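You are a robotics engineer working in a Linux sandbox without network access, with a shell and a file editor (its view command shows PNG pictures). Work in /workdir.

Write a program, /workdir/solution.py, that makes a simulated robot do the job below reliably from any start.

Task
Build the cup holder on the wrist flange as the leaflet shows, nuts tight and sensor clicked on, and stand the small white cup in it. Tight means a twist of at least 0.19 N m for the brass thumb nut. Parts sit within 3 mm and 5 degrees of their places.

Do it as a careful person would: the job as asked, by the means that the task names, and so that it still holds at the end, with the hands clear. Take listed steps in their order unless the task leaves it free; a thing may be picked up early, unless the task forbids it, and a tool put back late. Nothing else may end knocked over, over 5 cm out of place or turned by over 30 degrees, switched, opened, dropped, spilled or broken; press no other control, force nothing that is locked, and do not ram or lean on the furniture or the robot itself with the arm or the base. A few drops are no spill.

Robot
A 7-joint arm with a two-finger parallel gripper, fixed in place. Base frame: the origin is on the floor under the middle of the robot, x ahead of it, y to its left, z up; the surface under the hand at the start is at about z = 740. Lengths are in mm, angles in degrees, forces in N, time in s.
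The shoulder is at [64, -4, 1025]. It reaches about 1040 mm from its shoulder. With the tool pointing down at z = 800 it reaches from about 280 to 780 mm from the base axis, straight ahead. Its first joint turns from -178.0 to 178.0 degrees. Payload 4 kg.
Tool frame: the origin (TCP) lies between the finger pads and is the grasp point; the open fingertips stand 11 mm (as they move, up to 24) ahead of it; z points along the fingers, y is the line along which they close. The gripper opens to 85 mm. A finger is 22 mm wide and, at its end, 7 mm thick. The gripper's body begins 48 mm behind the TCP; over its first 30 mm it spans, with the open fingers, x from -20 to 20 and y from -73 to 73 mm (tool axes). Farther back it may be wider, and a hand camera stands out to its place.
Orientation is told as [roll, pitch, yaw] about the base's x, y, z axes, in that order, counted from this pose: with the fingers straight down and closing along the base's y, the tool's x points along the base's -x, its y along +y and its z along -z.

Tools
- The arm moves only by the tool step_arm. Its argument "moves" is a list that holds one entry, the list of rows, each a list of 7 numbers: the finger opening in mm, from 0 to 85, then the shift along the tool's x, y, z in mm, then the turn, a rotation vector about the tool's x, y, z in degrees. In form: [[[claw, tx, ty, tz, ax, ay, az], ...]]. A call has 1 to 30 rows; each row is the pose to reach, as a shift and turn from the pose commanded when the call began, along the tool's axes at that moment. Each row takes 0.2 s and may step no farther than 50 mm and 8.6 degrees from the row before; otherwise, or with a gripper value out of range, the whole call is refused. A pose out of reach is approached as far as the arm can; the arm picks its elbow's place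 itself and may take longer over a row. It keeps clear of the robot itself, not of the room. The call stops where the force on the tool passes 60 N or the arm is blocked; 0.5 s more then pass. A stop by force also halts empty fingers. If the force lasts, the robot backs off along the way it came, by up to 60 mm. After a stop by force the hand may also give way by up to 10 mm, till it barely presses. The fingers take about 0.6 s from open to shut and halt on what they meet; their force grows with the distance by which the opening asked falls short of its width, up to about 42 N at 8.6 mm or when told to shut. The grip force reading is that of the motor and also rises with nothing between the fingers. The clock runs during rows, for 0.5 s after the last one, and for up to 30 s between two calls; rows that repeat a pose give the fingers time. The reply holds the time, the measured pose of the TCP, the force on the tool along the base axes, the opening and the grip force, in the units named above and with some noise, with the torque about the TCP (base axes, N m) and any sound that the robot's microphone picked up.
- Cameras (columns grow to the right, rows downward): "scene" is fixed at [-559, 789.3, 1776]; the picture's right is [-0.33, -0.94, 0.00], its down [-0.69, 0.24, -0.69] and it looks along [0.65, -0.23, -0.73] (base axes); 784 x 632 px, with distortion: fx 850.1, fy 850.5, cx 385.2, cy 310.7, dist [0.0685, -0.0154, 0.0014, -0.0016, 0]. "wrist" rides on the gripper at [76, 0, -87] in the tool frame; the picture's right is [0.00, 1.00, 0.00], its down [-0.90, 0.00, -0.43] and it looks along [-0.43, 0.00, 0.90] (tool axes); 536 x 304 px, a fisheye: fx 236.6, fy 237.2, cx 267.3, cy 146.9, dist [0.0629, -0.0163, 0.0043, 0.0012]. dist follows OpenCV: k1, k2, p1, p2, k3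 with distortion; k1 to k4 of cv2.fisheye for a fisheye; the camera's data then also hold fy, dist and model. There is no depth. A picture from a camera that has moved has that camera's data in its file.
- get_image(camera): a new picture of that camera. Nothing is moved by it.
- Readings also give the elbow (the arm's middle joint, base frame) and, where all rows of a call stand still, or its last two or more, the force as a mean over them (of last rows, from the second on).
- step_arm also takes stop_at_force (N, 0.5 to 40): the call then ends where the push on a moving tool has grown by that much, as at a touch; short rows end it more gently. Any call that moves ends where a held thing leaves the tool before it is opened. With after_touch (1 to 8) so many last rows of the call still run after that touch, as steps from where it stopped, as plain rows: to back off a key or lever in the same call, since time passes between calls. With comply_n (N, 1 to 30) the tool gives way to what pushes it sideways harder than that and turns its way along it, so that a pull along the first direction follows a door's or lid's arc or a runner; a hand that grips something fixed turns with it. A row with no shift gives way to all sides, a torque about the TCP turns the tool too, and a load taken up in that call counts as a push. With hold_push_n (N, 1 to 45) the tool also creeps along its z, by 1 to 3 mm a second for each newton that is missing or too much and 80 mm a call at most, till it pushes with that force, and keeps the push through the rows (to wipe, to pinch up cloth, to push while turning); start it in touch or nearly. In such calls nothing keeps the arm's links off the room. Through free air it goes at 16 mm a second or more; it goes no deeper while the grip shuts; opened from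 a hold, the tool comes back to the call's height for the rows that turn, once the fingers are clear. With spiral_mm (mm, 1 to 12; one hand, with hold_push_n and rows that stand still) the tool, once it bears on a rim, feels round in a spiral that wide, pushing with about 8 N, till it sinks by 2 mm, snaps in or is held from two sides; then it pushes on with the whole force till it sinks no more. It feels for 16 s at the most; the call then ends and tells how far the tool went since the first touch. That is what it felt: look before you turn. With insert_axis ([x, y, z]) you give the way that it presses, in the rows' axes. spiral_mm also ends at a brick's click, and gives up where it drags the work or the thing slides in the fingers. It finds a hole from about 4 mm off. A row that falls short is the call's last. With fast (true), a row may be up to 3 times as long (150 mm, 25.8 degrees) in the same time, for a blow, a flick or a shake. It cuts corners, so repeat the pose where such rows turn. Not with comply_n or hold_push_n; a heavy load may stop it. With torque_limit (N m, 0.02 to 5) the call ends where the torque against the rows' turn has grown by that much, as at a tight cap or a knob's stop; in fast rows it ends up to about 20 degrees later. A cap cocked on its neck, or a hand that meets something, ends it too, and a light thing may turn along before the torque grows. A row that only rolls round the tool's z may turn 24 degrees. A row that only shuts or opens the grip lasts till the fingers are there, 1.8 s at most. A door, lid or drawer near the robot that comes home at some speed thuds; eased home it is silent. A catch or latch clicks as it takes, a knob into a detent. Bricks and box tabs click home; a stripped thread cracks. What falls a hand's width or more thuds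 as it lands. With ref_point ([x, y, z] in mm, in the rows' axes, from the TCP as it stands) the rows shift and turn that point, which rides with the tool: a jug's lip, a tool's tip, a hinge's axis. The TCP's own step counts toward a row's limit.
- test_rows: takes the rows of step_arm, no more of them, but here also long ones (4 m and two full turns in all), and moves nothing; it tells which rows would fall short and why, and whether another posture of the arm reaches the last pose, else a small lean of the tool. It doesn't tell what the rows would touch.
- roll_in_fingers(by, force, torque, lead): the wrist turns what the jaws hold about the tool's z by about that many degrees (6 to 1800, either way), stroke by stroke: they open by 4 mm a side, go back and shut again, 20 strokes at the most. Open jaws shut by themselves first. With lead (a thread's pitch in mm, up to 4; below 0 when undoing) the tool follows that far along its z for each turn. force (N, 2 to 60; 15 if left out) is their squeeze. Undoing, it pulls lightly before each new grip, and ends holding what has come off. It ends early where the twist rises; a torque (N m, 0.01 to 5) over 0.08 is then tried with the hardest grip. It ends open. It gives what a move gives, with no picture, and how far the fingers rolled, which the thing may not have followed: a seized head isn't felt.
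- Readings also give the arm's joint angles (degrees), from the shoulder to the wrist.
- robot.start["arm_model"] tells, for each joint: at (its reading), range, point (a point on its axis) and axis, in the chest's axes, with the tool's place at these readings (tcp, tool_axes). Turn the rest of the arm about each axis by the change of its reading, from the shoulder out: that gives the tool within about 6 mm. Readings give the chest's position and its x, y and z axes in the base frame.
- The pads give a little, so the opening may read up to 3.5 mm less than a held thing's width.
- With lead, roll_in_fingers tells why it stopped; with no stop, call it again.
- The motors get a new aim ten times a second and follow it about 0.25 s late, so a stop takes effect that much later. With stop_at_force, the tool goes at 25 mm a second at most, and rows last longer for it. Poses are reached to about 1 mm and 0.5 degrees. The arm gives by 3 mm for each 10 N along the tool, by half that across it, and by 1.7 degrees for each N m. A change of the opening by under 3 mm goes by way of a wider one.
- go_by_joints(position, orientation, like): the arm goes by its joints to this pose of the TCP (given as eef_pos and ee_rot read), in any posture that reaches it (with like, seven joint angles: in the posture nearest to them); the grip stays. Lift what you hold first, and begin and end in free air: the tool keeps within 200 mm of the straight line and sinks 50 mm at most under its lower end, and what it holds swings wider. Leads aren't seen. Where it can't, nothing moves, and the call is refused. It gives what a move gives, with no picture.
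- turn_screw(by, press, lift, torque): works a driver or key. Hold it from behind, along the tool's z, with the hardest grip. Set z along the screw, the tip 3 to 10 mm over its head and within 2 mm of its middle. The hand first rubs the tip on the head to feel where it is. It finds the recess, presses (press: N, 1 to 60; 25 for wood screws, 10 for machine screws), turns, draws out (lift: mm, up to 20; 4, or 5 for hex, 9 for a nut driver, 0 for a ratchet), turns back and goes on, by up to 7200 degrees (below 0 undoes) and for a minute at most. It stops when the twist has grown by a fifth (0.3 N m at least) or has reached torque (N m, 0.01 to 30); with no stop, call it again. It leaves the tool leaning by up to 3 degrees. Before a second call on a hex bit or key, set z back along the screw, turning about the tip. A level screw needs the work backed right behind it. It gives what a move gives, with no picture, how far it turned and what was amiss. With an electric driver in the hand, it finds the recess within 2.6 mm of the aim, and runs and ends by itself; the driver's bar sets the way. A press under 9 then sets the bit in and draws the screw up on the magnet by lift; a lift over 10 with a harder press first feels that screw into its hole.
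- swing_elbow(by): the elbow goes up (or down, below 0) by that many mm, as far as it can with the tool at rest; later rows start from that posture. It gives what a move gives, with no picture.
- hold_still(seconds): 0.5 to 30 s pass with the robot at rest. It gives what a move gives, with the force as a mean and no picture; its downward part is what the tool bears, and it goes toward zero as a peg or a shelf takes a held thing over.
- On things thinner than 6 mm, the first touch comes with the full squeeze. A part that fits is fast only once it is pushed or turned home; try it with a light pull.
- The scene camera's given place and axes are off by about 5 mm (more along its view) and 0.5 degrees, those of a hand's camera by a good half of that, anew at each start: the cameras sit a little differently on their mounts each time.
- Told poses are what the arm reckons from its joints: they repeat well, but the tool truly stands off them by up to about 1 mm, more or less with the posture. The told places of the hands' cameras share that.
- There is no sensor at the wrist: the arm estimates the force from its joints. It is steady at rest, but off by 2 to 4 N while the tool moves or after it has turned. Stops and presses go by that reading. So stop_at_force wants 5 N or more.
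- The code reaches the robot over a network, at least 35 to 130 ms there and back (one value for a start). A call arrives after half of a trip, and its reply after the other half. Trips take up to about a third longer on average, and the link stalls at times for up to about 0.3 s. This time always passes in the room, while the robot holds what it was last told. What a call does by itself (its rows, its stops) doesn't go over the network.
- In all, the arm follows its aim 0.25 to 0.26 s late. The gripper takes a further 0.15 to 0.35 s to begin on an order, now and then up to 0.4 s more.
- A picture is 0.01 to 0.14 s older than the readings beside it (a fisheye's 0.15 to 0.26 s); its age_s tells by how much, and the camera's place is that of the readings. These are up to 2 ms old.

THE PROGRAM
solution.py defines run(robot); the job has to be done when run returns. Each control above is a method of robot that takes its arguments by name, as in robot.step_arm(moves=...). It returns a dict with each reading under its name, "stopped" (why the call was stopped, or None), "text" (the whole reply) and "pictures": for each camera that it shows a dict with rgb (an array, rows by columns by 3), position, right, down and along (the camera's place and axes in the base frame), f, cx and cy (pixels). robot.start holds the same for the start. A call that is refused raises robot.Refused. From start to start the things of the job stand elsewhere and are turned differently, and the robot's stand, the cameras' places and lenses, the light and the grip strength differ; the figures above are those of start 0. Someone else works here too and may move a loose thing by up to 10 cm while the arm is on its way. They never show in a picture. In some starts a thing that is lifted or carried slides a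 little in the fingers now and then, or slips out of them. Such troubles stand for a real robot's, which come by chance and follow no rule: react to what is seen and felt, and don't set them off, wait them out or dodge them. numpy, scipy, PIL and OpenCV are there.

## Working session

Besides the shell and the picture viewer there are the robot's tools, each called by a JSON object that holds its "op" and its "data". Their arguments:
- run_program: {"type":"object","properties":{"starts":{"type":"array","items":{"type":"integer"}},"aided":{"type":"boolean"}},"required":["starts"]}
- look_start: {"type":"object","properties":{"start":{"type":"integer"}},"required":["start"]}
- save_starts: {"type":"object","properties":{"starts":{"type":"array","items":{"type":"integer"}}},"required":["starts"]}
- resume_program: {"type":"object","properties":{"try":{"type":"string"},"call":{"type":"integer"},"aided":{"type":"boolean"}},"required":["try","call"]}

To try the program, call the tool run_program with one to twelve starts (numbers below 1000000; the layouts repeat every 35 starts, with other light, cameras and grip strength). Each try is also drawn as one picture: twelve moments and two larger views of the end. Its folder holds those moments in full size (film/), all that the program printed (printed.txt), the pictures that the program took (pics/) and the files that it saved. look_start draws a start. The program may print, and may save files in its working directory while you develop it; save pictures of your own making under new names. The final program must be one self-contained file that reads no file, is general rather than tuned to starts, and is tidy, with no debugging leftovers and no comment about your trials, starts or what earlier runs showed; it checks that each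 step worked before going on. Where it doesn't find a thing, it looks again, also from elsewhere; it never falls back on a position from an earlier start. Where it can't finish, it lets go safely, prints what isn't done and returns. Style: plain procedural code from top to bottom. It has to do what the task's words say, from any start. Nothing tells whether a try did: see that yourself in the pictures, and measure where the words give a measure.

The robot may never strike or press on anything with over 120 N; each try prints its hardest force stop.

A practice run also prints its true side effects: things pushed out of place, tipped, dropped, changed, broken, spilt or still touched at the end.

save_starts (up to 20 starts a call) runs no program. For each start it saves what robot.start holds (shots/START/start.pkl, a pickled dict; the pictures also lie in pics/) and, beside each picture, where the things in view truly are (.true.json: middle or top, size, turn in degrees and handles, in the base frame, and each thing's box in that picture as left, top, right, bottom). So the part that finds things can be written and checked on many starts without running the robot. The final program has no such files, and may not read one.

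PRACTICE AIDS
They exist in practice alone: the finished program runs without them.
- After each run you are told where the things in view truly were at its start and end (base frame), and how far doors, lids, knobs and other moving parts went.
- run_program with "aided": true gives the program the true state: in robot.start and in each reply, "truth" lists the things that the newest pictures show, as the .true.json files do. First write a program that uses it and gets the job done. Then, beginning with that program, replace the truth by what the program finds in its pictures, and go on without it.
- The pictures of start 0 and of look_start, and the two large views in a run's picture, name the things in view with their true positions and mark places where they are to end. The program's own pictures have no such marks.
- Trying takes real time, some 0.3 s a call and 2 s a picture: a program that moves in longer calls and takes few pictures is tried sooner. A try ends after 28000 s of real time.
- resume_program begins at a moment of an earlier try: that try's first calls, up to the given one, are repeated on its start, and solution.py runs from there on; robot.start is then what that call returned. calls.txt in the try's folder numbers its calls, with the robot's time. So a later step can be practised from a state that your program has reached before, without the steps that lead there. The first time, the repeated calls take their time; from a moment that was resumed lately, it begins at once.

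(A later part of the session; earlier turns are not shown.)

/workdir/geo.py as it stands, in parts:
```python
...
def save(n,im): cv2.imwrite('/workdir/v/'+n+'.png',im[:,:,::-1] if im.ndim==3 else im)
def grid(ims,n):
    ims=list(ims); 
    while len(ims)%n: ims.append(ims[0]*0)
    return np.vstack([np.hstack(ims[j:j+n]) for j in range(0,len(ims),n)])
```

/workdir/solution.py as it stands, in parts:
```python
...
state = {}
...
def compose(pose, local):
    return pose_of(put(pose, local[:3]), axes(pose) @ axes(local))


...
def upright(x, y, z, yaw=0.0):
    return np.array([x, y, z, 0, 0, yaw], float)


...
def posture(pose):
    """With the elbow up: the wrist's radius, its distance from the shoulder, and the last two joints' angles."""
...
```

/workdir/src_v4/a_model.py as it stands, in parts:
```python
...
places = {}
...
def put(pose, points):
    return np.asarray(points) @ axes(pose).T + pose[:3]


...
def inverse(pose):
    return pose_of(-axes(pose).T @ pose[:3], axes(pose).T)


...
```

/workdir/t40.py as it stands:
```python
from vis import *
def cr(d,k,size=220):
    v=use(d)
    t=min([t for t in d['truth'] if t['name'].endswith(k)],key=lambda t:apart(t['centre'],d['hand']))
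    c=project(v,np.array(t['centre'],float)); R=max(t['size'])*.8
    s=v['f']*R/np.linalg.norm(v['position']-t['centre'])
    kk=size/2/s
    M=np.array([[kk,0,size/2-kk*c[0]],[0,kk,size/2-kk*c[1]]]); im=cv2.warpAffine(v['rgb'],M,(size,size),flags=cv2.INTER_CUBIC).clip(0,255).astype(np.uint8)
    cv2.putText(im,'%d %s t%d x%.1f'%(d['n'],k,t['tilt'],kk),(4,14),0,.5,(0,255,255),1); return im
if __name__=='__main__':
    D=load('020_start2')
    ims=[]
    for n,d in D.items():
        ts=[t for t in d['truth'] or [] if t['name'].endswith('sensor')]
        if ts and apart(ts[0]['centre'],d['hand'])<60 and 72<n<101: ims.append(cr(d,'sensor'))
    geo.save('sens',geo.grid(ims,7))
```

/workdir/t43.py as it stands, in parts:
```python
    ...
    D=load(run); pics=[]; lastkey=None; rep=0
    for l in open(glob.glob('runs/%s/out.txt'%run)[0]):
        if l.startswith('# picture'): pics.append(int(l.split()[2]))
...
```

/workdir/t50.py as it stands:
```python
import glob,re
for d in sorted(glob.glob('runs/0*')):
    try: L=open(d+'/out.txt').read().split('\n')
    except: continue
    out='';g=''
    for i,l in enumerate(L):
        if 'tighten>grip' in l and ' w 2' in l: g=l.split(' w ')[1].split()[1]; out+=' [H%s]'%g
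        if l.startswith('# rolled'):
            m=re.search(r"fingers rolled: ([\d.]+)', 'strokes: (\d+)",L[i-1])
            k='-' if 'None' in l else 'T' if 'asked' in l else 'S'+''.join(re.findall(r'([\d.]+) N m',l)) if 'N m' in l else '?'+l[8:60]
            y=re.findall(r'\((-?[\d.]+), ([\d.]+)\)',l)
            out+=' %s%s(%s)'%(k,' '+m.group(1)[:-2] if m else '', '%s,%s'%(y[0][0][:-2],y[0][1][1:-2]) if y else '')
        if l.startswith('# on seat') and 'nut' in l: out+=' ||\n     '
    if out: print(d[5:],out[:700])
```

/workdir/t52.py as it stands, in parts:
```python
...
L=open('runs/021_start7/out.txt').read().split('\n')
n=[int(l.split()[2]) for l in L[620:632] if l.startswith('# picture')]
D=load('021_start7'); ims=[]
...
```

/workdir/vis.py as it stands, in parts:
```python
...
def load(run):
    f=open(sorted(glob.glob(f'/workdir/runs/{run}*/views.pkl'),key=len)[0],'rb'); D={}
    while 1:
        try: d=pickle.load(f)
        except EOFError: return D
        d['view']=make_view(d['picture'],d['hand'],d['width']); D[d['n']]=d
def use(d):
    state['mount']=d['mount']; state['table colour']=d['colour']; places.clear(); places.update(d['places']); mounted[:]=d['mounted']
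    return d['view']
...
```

```bash
cd /workdir && python summ.py 025 | cut -c1-420 | grep -E "==|DROP|TROUB|ROLL|line|BARR"
```

```text
== runs/025_start0 picture 130 wall 2185 tests 0
line w58.4 gNone PUT | 
nut  w24.8 gNone ih 0.1 0.8 0.91 short 0.9 r r ROLL[(-122.0, 851.0)] ROLL[(-130.0, 851.0)] seat -0.1 0.2 y0.0 0.86 0.99 | 
nut  w24.0 gNone !!TROUBLE TEST DROP of the second nut EX(sec r0 z850 0.98) r r ROLL[(-55.0, 851.0)] ROLL[(-66.0, 851.0)] seat -0.1 0.1 y0.0 0.88 1.08 | 
sens w16.0 gNone !!TROUBLE TEST DROP of the sensor EX(sen r0 z839 0.22) EX(sen r90 z748 0.82) | 
line w59.6 gNone !!TROUBLE TEST DROP of the liner EX(lin r0 z841 0.70) | 
line w59.2 gNone ih -0.1 1.0 0.91 miss -0.3 -0.6 short 1.2 seat -0.4 0.6 y0.0 0.98 0.96 | (1,0,-24 t41) -> (1,-0,-23 t1) -> (1,0,-23 t8) -> (1,0,-24 t0)
cup  w55.2 gNone !!TROUBLE TEST DROP of the cup EX(cup r0 z832 0.30) EX(cup none) EX(cup r0 z822 0.22) EX(cup r0 z863 0.23) EX(cup r81 z759 0.62) EX(cup r81 z759 0.61) | 
== runs/025_start1 picture 105 wall 1302 tests 0
nut  w24.9 gNone ih 0.0 0.5 0.98 short 0.4 r r ROLL[(152.0, 851.0)] ROLL[(137.0, 851.0)] seat -0.2 -0.1 y0.0 0.90 0.85 | 
nut  w24.9 gNone !!TROUBLE TEST DROP of the second nut EX(sec r0 z845 0.24) EX(sec r0 z854 0.26) EX(sec none) !!TROUBLE the second nut is not in sight EX(sec r0 z845 0.25) EX(sec r0 z843 0.21) EX(sec r0 z843 0.30) EX(sec none) !!TROUBLE the second nut is not in sight EX(sec r0 z843 0.23) EX(sec none) !!TROUBLE the second nut is not in sight | 
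== runs/025_start101 picture 112 wall 3376 tests 2
line w58.9 g0 PUT EX(sec r0 z740 0.98) | 
nut  w24.3 gNone ih 0.0 0.4 0.95 short 0.5 r r ROLL[(101.0, 851.0)] ROLL[(99.0, 851.0)] seat -0.0 -0.2 y0.0 0.85 1.00 | 
nut  w25.0 gNone !!TROUBLE TEST DROP of the second nut EX(sec r0 z844 0.25) EX(sec r90 z752 0.69) EX(sec r90 z752 0.66) | 
nut  w24.3 gNone ih -0.0 0.7 0.88 short 0.4 r r r r r r r !!TROUBLE the second nut does not come tight EX(sec r0 z844 0.92) ROLL[(-1.0, 851.0)] ROLL[(-2.0, 851.0)] seat 0.1 -0.3 y0.0 0.86 1.08 | 
sens w16.0 gNone !!TROUBLE TEST DROP of the sensor EX(sen r0 z845 0.22) EX(sen r90 z748 0.76) | 
line w58.2 gNone !!TROUBLE the arm finds no way (it found no way there; nothing moved) PUT | 
line w59.2 gNone ih -0.6 0.6 0.85 miss 0.7 -0.3 short 0.3 seat -0.0 0.5 y0.0 0.99 0.99 | (0,1,-23 t0) -> (0,-0,-23 t8) -> (0,-0,-23 t1)
cup  w55.0 gNone !!TROUBLE TEST DROP of the cup EX(cup r0 z829 0.86) seat 1.0 0.7 y0.0 0.77 1.45 | 
== runs/025_start12 picture 86 wall 748 tests 0
pin  w12.0 gNone !!TROUBLE TEST DROP of the pin EX(pin r0 z820 0.78) | 
spac w56.0 gNone !!TROUBLE TEST DROP of the spacer EX(spa r0 z820 0.31) EX(spa none) !!TROUBLE the spacer is not in sight EX(spa r0 z822 0.32) EX(spa none) EX(spa none) !!TROUBLE the spacer is not in sight EX(spa r0 z818 0.31) EX(spa none) !!TROUBLE the spacer is not in sight | 
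== runs/025_start13 picture 149 wall 2647 tests 0
nut  w24.8 gNone ih -0.0 0.6 0.98 short 0.8 r r r r ROLL[(-37.0, 851.0)] r ROLL[(-44.0, 851.0)] seat 0.1 -0.7 y0.0 0.88 0.87 | 
nut  w24.4 gNone !!TROUBLE TEST DROP of the second nut EX(sec r0 z850 0.97) r r ROLL[(122.0, 851.0)] ROLL[(120.0, 851.0)] seat -0.2 0.1 y0.0 0.90 0.96 | 
sens w16.0 gNone !!TROUBLE TEST DROP of the sensor EX(sen r0 z845 0.85) | 
line w59.2 gNone !!TROUBLE TEST DROP of the liner EX(lin r0 z836 0.68) | 
line w59.2 gNone ih 0.3 0.5 0.91 miss -0.2 0.9 short 1.5 seat 0.1 0.7 y0.0 1.00 0.98 | (2,-1,-23 t18) -> (1,-0,-23 t1) -> (1,-1,-23 t8) -> (1,-0,-23 t1)
cup  w55.2 gNone !!TROUBLE TEST DROP of the cup EX(cup r0 z834 0.31) EX(cup r0 z830 0.27) EX(cup r81 z759 0.34) EX(cup r81 z767 0.35) EX(cup none) EX(cup none) EX(cup r81 z863 0.21) EX(cup none) EX(cup r81 z759 0.24) EX(cup r81 z759 0.26) EX(cup none) !!TROUBLE the cup is not in sight EX(cup r0 z828 0.22) EX(cup r0 z740 0.27) EX(cup r0 z740 0.29) EX(cup none) EX(cup r81 z759 0.32) EX(cup none) EX(cup r0 z740 0.24) EX
== runs/025_start14 picture 149 wall 1996 tests 0
nut  w24.8 gNone ih -0.1 0.2 0.98 short 0.0 r r ROLL[(93.0, 851.0)] ROLL[(92.0, 851.0)] seat -0.3 0.1 y0.0 0.86 0.98 | 
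nut  w24.0 gNone !!TROUBLE TEST DROP of the second nut EX(sec r0 z847 0.19) EX(sec r0 z846 0.25) EX(sec r90 z760 0.25) EX(sec none) EX(sec r0 z748 0.13) EX(sec r0 z849 0.28) EX(sec none) EX(sec r180 z762 0.32) !!TROUBLE the second nut is not in sight EX(sec r0 z848 0.23) EX(sec r0 z848 0.30) EX(sec r90 z760 0.35) EX(sec none) EX(sec r0 z845 0.36) EX(sec r0 z842 0.25) EX(sec none) EX(sec r90 z760 0.31) EX(sec r0 z845 
== runs/025_start16 picture 83 wall 1654 tests 0
nut  w24.0 gNone ih 0.1 1.4 0.98 short 1.6 r r ROLL[(-172.0, 851.0)] ROLL[(176.0, 851.0)] seat -0.4 -0.3 y-0.0 0.97 1.00 | 
nut  w24.4 gNone !!TROUBLE TEST DROP of the second nut EX(sec r0 z844 0.96) | 
nut  w24.8 gNone ih 0.1 0.1 1.00 short 1.1 r r ROLL[(-28.0, 851.0)] ROLL[(-44.0, 851.0)] seat -0.2 -0.2 y-0.0 0.93 1.08 | 
sens w15.9 gNone !!TROUBLE TEST DROP of the sensor EX(sen r90 z852 0.65) | 
line w59.6 gNone !!TROUBLE TEST DROP of the liner EX(lin r0 z840 0.61) | 
line w58.4 gNone ih -0.2 1.3 0.92 miss -0.4 -0.1 short 1.6 seat 0.4 0.1 y0.0 1.00 0.99 | (1,0,-23 t0) -> (1,0,-24 t8) -> (1,0,-23 t0)
cup  w54.8 gNone !!TROUBLE TEST DROP of the cup EX(cup r0 z826 0.19) EX(cup r81 z759 0.64) | 
== runs/025_start19 picture 92 wall 1443 tests 0
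nut  w23.9 gNone ih 0.0 1.0 0.93 short 1.1 r r ROLL[(71.0, 851.0)] r ROLL[(66.0, 851.0)] seat -0.0 -0.2 y0.0 0.92 0.93 | 
nut  w24.8 gNone !!TROUBLE TEST DROP of the second nut EX(sec r0 z844 0.30) EX(sec none) EX(sec none) EX(sec r0 z844 0.31) !!TROUBLE the second nut is not in sight EX(sec r0 z844 0.26) !!TROUBLE the second nut is not in sight EX(sec r0 z845 0.35) !!TROUBLE the second nut is not in sight | 
== runs/025_start4 picture 98 wall 1416 tests 0
nut  w24.4 gNone ih 0.2 1.7 0.91 short 1.5 r r ROLL[(100.0, 851.0)] ROLL[(98.0, 851.0)] seat 0.2 -0.2 y0.0 0.92 0.98 | 
nut  w24.8 gNone !!TROUBLE TEST DROP of the second nut EX(sec r90 z760 0.35) EX(sec r0 z844 0.25) EX(sec r90 z760 0.56) !!TROUBLE the hand cannot get at the second nut EX(sec r0 z845 0.26) EX(sec none) EX(sec r0 z851 0.23) EX(sec r0 z748 0.29) EX(sec none) EX(sec r90 z760 0.33) EX(sec r180 z762 0.43) !!TROUBLE the hand cannot get at the second nut EX(sec r90 z760 0.36) EX(sec r90 z760 0.38) EX(sec r90 z760 0.35) EX(s
== runs/025_start5 picture 143 wall 1578 tests 0
nut  w24.7 gNone ih -0.0 0.0 0.95 short 0.3 r r ROLL[(1.0, 851.0)] ROLL[(-11.0, 851.0)] seat -0.3 0.1 y0.0 0.85 0.95 | 
nut  w24.7 gNone !!TROUBLE TEST DROP of the second nut EX(sec r0 z845 0.20) EX(sec r0 z748 0.35) EX(sec r0 z845 0.32) EX(sec none) EX(sec r0 z842 0.21) EX(sec none) !!TROUBLE the second nut is not in sight EX(sec r0 z845 0.20) EX(sec none) !!TROUBLE the second nut is not in sight EX(sec r0 z845 0.25) EX(sec none) EX(sec none) EX(sec r90 z760 0.48) EX(sec r0 z844 0.27) EX(sec r90 z856 0.30) EX(sec r180 z858 0.27) EX(s
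== runs/025_start7 picture 104 wall 1022 tests 0
pin  w11.6 gNone !!TROUBLE TEST DROP of the pin EX(pin r90 z826 0.75) | 
spac w56.0 gNone !!TROUBLE TEST DROP of the spacer EX(spa r0 z818 0.29) EX(spa r0 z740 0.97) | 
arm  w24.0 gNone !!TROUBLE TEST DROP of the arm EX(arm r0 z833 0.27) !!TROUBLE the arm is not in sight EX(arm r0 z833 0.26) !!TROUBLE the arm is not in sight EX(arm r0 z820 0.36) !!TROUBLE the arm is not in sight | 
== runs/025_start8 picture 56 wall 557 tests 0
pin  w12.1 gNone !!TROUBLE TEST DROP of the pin EX(pin r0 z820 0.83) | 
spac w56.1 gNone !!TROUBLE TEST DROP of the spacer EX(spa r0 z823 0.26) EX(spa r0 z740 0.90) | 
arm  w24.0 gNone !!TROUBLE TEST DROP of the arm EX(arm r0 z740 0.53) EX(arm r0 z740 0.50) | 
```

```bash
cd /workdir && python t50.py | grep -A3 "^025" | cut -c1-330 | grep -v "^ *$"; grep -n -E "roll_on|finds no way|# test" -B1 runs/025_start101/out.txt | cut -c1-330 | sed -n '12,60p'
```

```text
025_start0  - 880(108,55) - 900(-71,53) T 399(-122,51) T 21(-130,51) ||
      - 870(87,55) - 900(-92,52) T 322(-55,51) T 17(-66,51) ||
025_start1  - 900(-10,55) - 890(-178,52) T 383(152,51) T 1(137,51) ||
025_start101  - 920(-80,55) - 900(101,52) T 327(101,51) T 52(99,51) ||
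      - 930(-179,55) - 900(0,52) - 593(11,51) - 456(8,51) - 517(6,51) - 535(3,51) - 495(1,51) T 343(-1,51) T 513(-2,51) ||
025_start13  - 890(175,55) - 890(5,53) - 600(-34,51) - 321(-37,51) T 2(-37,51) - 540(-41,51) T 513(-44,51) ||
      - 880(-111,55) - 720(-113,53) T 451(122,51) T 82(120,51) ||
025_start14  - 890(-53,55) - 890(140,53) T 399(93,51) T 2(92,51) ||
025_start16  - 900(31,55) - 900(-150,52) T 373(-172,51) T 2(176,51) ||
      - 910(163,55) - 900(-11,52) T 373(-28,51) T 1(-44,51) ||
025_start19  - 900(-90,55) - 900(90,52) T 373(71,51) - 400(66,51) T 2(66,51) ||
025_start4  - 870(-30,55) - 910(139,53) T 389(100,51) T 2(98,51) ||
025_start5  - 900(-158,55) - 890(39,53) T 373(1,51) T 21(-11,51) ||
577:#     tighten><genexpr>>roll_on 717.1 [643.5, 163.0, 876.6] [-0.4, -0.6, 14.8] F [-4.5, 5.5, -0.3] Tz 0.17 w 37.8 0.0 j [38, -30, 72, -162] ['fingers rolled: 930.0', 'strokes: 6']  
578-# rolled None [(-179.0, 855.0)]
579:#     tighten><genexpr>>roll_on 789.3 [643.0, 163.3, 873.7] [-0.4, -0.4, 14.0] F [-4.7, 4.3, 0.7] Tz 0.16 w 37.8 0.1 j [38, -30, 72, -163] ['fingers rolled: 900.0', 'strokes: 6']  
580-# rolled None [(0.0, 852.0)]
581:#     tighten><genexpr>>roll_on 871.9 [643.5, 163.1, 873.2] [0.5, 0.7, 174.1] F [0.3, 0.4, -0.3] Tz 0.03 w 37.8 0.1 j [13, -10, 67, -15] ['fingers rolled: 593.0', 'strokes: 8']  
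582-# rolled None [(11.0, 851.0)]
583:#     tighten><genexpr>>roll_on 938.6 [643.4, 163.2, 873.1] [0.2, -0.3, -126.2] F [0.6, -0.1, -0.2] Tz -0.04 w 37.8 0.0 j [-8, 7, 68, 34] ['fingers rolled: 456.0', 'strokes: 8']  
584-# rolled None [(8.0, 851.0)]
585:#     tighten><genexpr>>roll_on 1008.5 [643.6, 163.0, 873.4] [0.9, -0.2, -129.6] F [-1.6, -1.1, 0.2] Tz 0.01 w 37.8 0.0 j [-7, 7, 67, 30] ['fingers rolled: 517.0', 'strokes: 8']  
586-# rolled None [(6.0, 851.0)]
587:#     tighten><genexpr>>roll_on 1095.2 [642.9, 163.1, 873.3] [0.8, 0.3, -161.6] F [-0.3, -0.3, 0.1] Tz 0.06 w 37.8 0.0 j [-1, 2, 67, 2] ['fingers rolled: 535.0', 'strokes: 10']  
588-# rolled None [(3.0, 851.0)]
589:#     tighten><genexpr>>roll_on 1181.0 [642.4, 162.7, 872.7] [0.6, 0.1, -161.9] F [-0.2, -0.8, 0.0] Tz 0.03 w 37.8 0.1 j [-3, 3, 67, 1] ['fingers rolled: 495.0', 'strokes: 10']  
--
624-#     tighten>wring>grip 1208.8 [643.6, 163.6, 872.9] [0.1, -0.1, 166.0] F [1.4, 0.0, -1.6] Tz 0.03 w 34.6 0.1 j [4, -4, 68, -27]   
625:#     tighten><genexpr>>roll_on 1264.9 [643.2, 163.0, 873.3] [-0.1, 0.0, 130.3] F [1.4, 0.6, -0.6] Tz -0.03 w 36.8 0.1 j [22, -18, 69, -54] ['fingers rolled: 343.0', 'strokes: 7', 'stopped: the twist at the wrist rose to the torque asked for'] the twist at the wrist rose to the torque asked for 
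--
633-#     tighten>wring>grip 1279.0 [643.2, 163.8, 872.8] [-0.1, 0.1, 166.0] F [0.6, -0.8, -0.4] Tz -0.02 w 34.6 0.1 j [14, -12, 68, -22]   
634:#     install>tighten>roll_on 1346.2 [643.4, 163.0, 872.8] [-0.3, 0.5, -171.8] F [-0.3, -0.5, 0.3] Tz 0.0 w 37.8 0.1 j [2, -2, 66, -6] ['fingers rolled: 513.0', 'strokes: 7', 'stopped: the twist at the wrist rose to the torque asked for'] the twist at the wrist rose to the torque asked for 
--
985-#     pick_up>move>follow 1541.5 [654.6, -34.5, 929.2] [0.3, 0.1, 179.8] F [1.0, 0.3, -0.4] Tz 0.25 w 58.2 21.4 j [8, -6, 74, 7]   HELD liner [  0.6   0.4 -22.2] tilt 0
986:# test would fall short: row 8 (row 8: joint 4 at its end (1 is at the shoulder); short by 7.0 mm and 0.0 degrees; no clear posture reaches the last pose from here; it does with the tool turned by [11.0, -11
--
988-#     insert>travel>go_elbow_up 1549.4 [617.3, 91.2, 999.8] [0.0, -0.1, -45.1] F [-2.3, 3.3, -0.3] Tz 0.21 w 58.2 21.5 j [-2, 1, 81, 125]   HELD liner [  1.3  -0.4 -21.8] tilt 0
989:# test would fall short: row 3 (row 3: joint 4 at its end (1 is at the shoulder); short by 8.0 mm and 0.0 degrees; no clear posture reaches the last pose from here; it does with the tool turned by [11.0, -11
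990:# TROUBLE the arm finds no way (it found no way there; nothing moved)
```

```bash
cd /workdir && cat > t54.py <<'E'
from vis import *
from t40 import cr
ims=[]
for run,key in (('025_start7','arm'),('025_start12','plate'),('025_start13','cup'),('025_start14','nut'),('025_start8','arm')):
    D=load(run); L=open('runs/%s/out.txt'%run).read().split('\n')
    i=max(k for k,l in enumerate(L) if 'TEST DROP' in l); n0=[int(l.split()[2]) for l in L[i:] if l.startswith('# picture')][0]
    got=[]
    for n in range(n0,max(D)+1):
        d=D[n]; use(d)
        ts=[t for t in d['truth'] or [] if t['name'].endswith(key) and t['centre'][2]<830]
        if ts: got.append((np.linalg.norm(d['view']['position']-ts[0]['centre']),n,ts[0]))
    print(run,n0,[(n,round(x)) for x,n,t in got][:30], got and got[0][2], got and put(inverse(places['stand']),got[0][2]['centre']))
    for x,n,t in sorted(got,key=lambda g:g[0])[:40:max(1,min(len(got),40)//4)][:4]:
        D[n]['truth']=[t]; ims.append(cr(D[n],key,280))
    while len(ims)%4: ims.append(np.zeros((280,280,3),np.uint8))
geo.save('lean',geo.grid(ims,4))
E
python t54.py
```

```text
025_start7 57 [(57, 205), (58, 240), (59, 289), (60, 308), (61, 325), (62, 353), (63, 308), (64, 317), (65, 341), (66, 376), (67, 382), (68, 444), (69, 540), (70, 427), (71, 517), (72, 625), (73, 205), (74, 241), (75, 289), (76, 308), (77, 326), (78, 353), (79, 309), (80, 317), (81, 342), (82, 375), (83, 382), (84, 445), (85, 540), (86, 427)] {'name': 'beige ring arm', 'centre': [382.0, 503.0, 800.0], 'size': [155.0, 84.0, 20.0], 'yaw': -52.0, 'tilt': 43, 'foot_top_z': [740.0, 860.0]} [-74.81  25.75  60.  ]
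025_start12 27 [(27, 250), (28, 281), (29, 325), (30, 353), (31, 369), (32, 395), (33, 257), (34, 270), (35, 288), (36, 354), (37, 368), (38, 397), (39, 431), (40, 493), (41, 586), (42, 692), (43, 418), (44, 460), (45, 541), (46, 249), (47, 281), (48, 324), (49, 353), (50, 370), (51, 395), (52, 266), (53, 280), (54, 277), (55, 256), (56, 271)] {'name': 'black spacer plate', 'centre': [360.0, 529.0, 755.0], 'size': [56.0, 84.0, 12.0], 'yaw': 87.0, 'tilt': 170, 'foot_top_z': [742.0, 768.0]} [-108.91   28.44   15.  ]
025_start13 60 [(68, 276), (69, 259), (70, 270), (71, 255), (72, 293), (73, 331), (74, 280), (75, 382), (76, 404), (77, 368), (78, 419), (79, 478), (80, 558), (81, 647), (82, 395), (83, 414), (84, 471), (85, 326), (86, 361), (87, 290), (88, 336), (89, 388), (90, 318), (91, 273), (92, 301), (93, 265), (94, 265), (95, 247), (96, 249), (97, 255)] {'name': 'small white vanilla cup', 'centre': [304.0, 359.0, 771.0], 'size': [57.0, 57.0, 81.0], 'yaw': -71.0, 'tilt': 131, 'foot_top_z': [715.0, 826.0]} [  71.44 -131.72   31.  ]
025_start14 45 [(45, 1040), (46, 1102), (47, 1078), (48, 1136), (49, 1178), (50, 1162), (51, 1045), (52, 1106), (53, 1082), (54, 1051), (55, 1115), (56, 1090), (57, 1160), (58, 1204), (59, 1186), (60, 1176), (61, 1165), (62, 1160), (63, 1160), (64, 1192), (65, 1211), (66, 1231), (67, 1064), (68, 1128), (69, 1101), (70, 1045), (71, 1108), (72, 1086), (73, 1050), (74, 1113)] {'name': 'brass thumb nut', 'centre': [-60.0, 175.0, 58.0], 'size': [25.0, 25.0, 15.0], 'yaw': -56.0, 'tilt': 90, 'foot_top_z': [40.0, 76.0]} [ -56.51 -518.43 -682.  ]
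025_start8 43 [(43, 325), (44, 304), (45, 253), (46, 260), (47, 151), (48, 123), (49, 295), (50, 271), (51, 258), (52, 260), (53, 151), (54, 122)] {'name': 'beige ring arm', 'centre': [496.0, 13.0, 753.0], 'size': [155.0, 84.0, 20.0], 'yaw': -66.0, 'tilt': 5, 'foot_top_z': [739.0, 768.0]} [147.31  -3.5   13.  ]
```

View /workdir/v/lean.png

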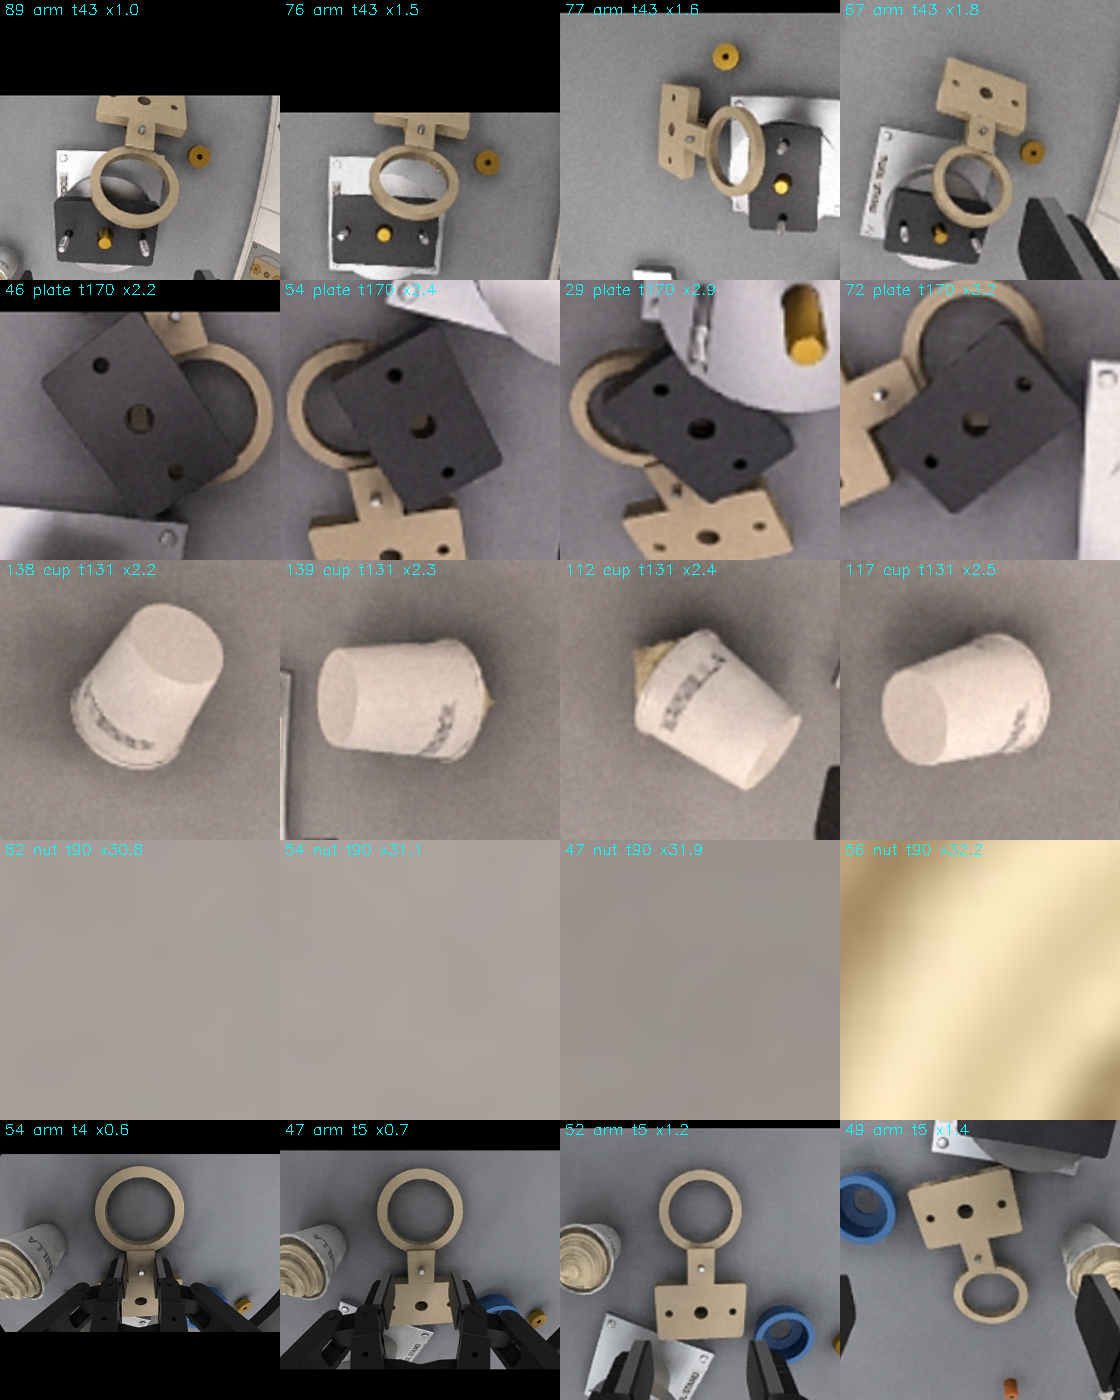

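```bash
cd /workdir && sed -n '965,1030p' runs/025_start101/out.txt | grep -v -E "rest|truth" | cut -c1-420 | grep -E "grasp|held|test|travel|follow" | head -24; python - <<'E'
import pickle,numpy as np
from solution import *
state['shoulder']=np.array([64.,-4,1025]); state['held']=None
L=pickle.load(open('layouts.pkl','rb'))
r=[]
for k,(s,_) in L.items():
    p=compose(s,upright(92,0,189)); r.append((round(posture(p)[1]),k))
print(sorted(r)[-8:])
E
```

```text
# grasp liner {'pose': array([ 654.87,  -34.7 ,  774.89,    0.  ,   -0.  , -179.99]), 'width': 60, 'opening': 74, 'spin': np.float64(180.0089335928207), 'goal': None, 'cost': np.float64(5.714859322480725)}
#     pick_up>travel>follow 1531.5 [654.9, -35.7, 917.0] [-0.3, 0.2, -179.7] F [2.3, -1.8, -1.6] Tz -0.32 w 74.2 0.0 j [8, -6, 72, 8]   
#     close_in>move>follow 1534.2 [655.4, -34.1, 798.9] [-0.3, 0.1, 179.9] F [2.6, -3.0, -0.6] Tz -0.19 w 74.2 0.0 j [7, -7, 57, 8]   
#     close_in>feel>follow 1537.3 [654.8, -34.6, 774.0] [0.2, 0.1, 179.9] F [-0.6, 0.3, 1.3] Tz 0.33 w 74.2 0.1 j [7, -7, 54, 8]   
# held {'pose': array([  0.14,   0.  , -34.4 ,  -0.3 ,  -0.1 ,   0.  ]), 'width': 58.2, 'opening': 74, 'spin': np.float64(180.0089335928207), 'goal': None, 'cost': np.float64(0.31594208491093123), 'name': 'liner'}
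#     pick_up>move>follow 1541.5 [654.6, -34.5, 929.2] [0.3, 0.1, 179.8] F [1.0, 0.3, -0.4] Tz 0.25 w 58.2 21.4 j [8, -6, 74, 7]   HELD liner [  0.6   0.4 -22.2] tilt 0
# test would fall short: row 8 (row 8: joint 4 at its end (1 is at the shoulder); short by 7.0 mm and 0.0 degrees; no clear posture reaches the last pose from here; it does with the tool turned by [11.0, -11
#     insert>travel>follow 1542.8 [623.9, -33.5, 999.9] [0.3, 0.1, 179.9] F [-0.6, 0.8, 0.4] Tz 0.25 w 58.2 21.6 j [8, -5, 81, 6]   HELD liner [  0.9   0.4 -21.9] tilt 0
#     insert>travel>go_elbow_up 1549.4 [617.3, 91.2, 999.8] [0.0, -0.1, -45.1] F [-2.3, 3.3, -0.3] Tz 0.21 w 58.2 21.5 j [-2, 1, 81, 125]   HELD liner [  1.3  -0.4 -21.8] tilt 0
# test would fall short: row 3 (row 3: joint 4 at its end (1 is at the shoulder); short by 8.0 mm and 0.0 degrees; no clear posture reaches the last pose from here; it does with the tool turned by [11.0, -11
#     put_down>travel>follow 1554.7 [567.5, 52.1, 929.1] [0.6, 0.0, -173.8] F [0.8, 1.0, 0.5] Tz 0.37 w 58.2 22.3 j [29, -17, 66, 14]   HELD liner [  0.5  -0.2 -22.1] tilt 0
#     put_down>move>follow 1556.3 [568.3, 51.6, 793.9] [0.6, 0.1, -173.8] F [-0.8, 1.3, 0.8] Tz 0.37 w 58.2 22.2 j [24, -23, 47, 19]   HELD liner [  0.4   0.3 -21.9] tilt 0
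#     put_down>feel>follow 1559.5 [568.2, 52.0, 774.3] [0.1, 0.1, -173.8] F [0.9, -0.2, 1.0] Tz 0.15 w 58.2 21.8 j [23, -24, 44, 20] ["stopped in row 12: the force on the tool changed by as much as was asked; the commanded pose now lies on the row's line, as far along as the tool got"] stopped in row 12: the force on the tool changed by as much as was asked; the commanded pose now lies on the row's line, as far along
#     put_down>move>follow 1560.2 [567.9, 51.7, 775.0] [0.1, 0.1, -173.8] F [0.5, -0.2, -0.4] Tz -0.04 w 58.2 21.7 j [23, -24, 44, 20]   HELD liner [ -0.1  -0.3 -22. ] tilt 0
#     rise>move>follow 1563.2 [567.6, 52.8, 917.2] [0.1, 0.2, -173.8] F [1.2, -0.9, -0.1] Tz -0.17 w 73.9 0.1 j [26, -16, 63, 14]   
# grasp liner {'pose': array([ 567.83,   51.63,  774.89,    0.  ,   -0.  , -179.99]), 'width': 60, 'opening': 74, 'spin': np.float64(-6.110060769547232), 'goal': None, 'cost': np.float64(0.8587042088535748)}
#     pick_up>travel>follow 1564.3 [567.8, 51.7, 916.4] [0.1, 0.2, 180.0] F [0.7, -0.6, 0.7] Tz -0.14 w 73.9 0.0 j [28, -18, 64, 9]   
#     close_in>move>follow 1567.2 [567.9, 52.5, 798.5] [0.0, -0.2, -180.0] F [0.6, 0.4, 0.1] Tz -0.14 w 73.9 0.0 j [24, -23, 48, 13]   
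#     close_in>feel>follow 1570.1 [567.7, 52.5, 774.7] [0.0, -0.2, -180.0] F [0.4, -1.0, 0.3] Tz 0.19 w 73.9 0.0 j [23, -24, 45, 14]   
# held {'pose': array([ -0.18,   0.  , -34.9 ,   0.  ,   0.2 ,   0.  ]), 'width': 59.2, 'opening': 74, 'spin': np.float64(180.0089335928207), 'goal': None, 'cost': np.float64(0.6212318230251356), 'name': 'liner'}
#     pick_up>move>follow 1574.7 [567.4, 52.7, 930.1] [0.0, -0.2, -180.0] F [0.5, -2.2, -1.5] Tz 0.13 w 59.2 21.9 j [29, -17, 66, 8]   HELD liner [  0.3   0.7 -23.1] tilt 0
#     insert>travel>follow 1578.9 [729.6, 119.2, 930.3] [-0.1, -0.2, -45.3] F [-3.1, 1.6, -0.2] Tz 0.24 w 59.2 21.7 j [-2, 2, 91, 124]   HELD liner [  0.3   0.2 -23.3] tilt 0
#     insert>move>follow 1579.8 [729.7, 119.5, 886.4] [-0.1, -0.2, -45.3] F [-3.0, 1.0, -0.3] Tz 0.32 w 59.2 22.3 j [-3, 3, 84, 124]   HELD liner [  0.5  -0.1 -22.4] tilt 0
#     hook_in>move>follow 1585.6 [726.7, 122.9, 873.5] [0.1, -8.1, -45.0] F [-0.6, 0.0, -0.6] Tz 0.2 w 59.2 21.6 j [2, 5, 71, 120]   HELD liner [  0.5  -0.5 -22.8] tilt 8
[(647, 4), (649, 15), (665, 21), (693, 34), (709, 31), (752, 6), (766, 28), (787, 10)]
```

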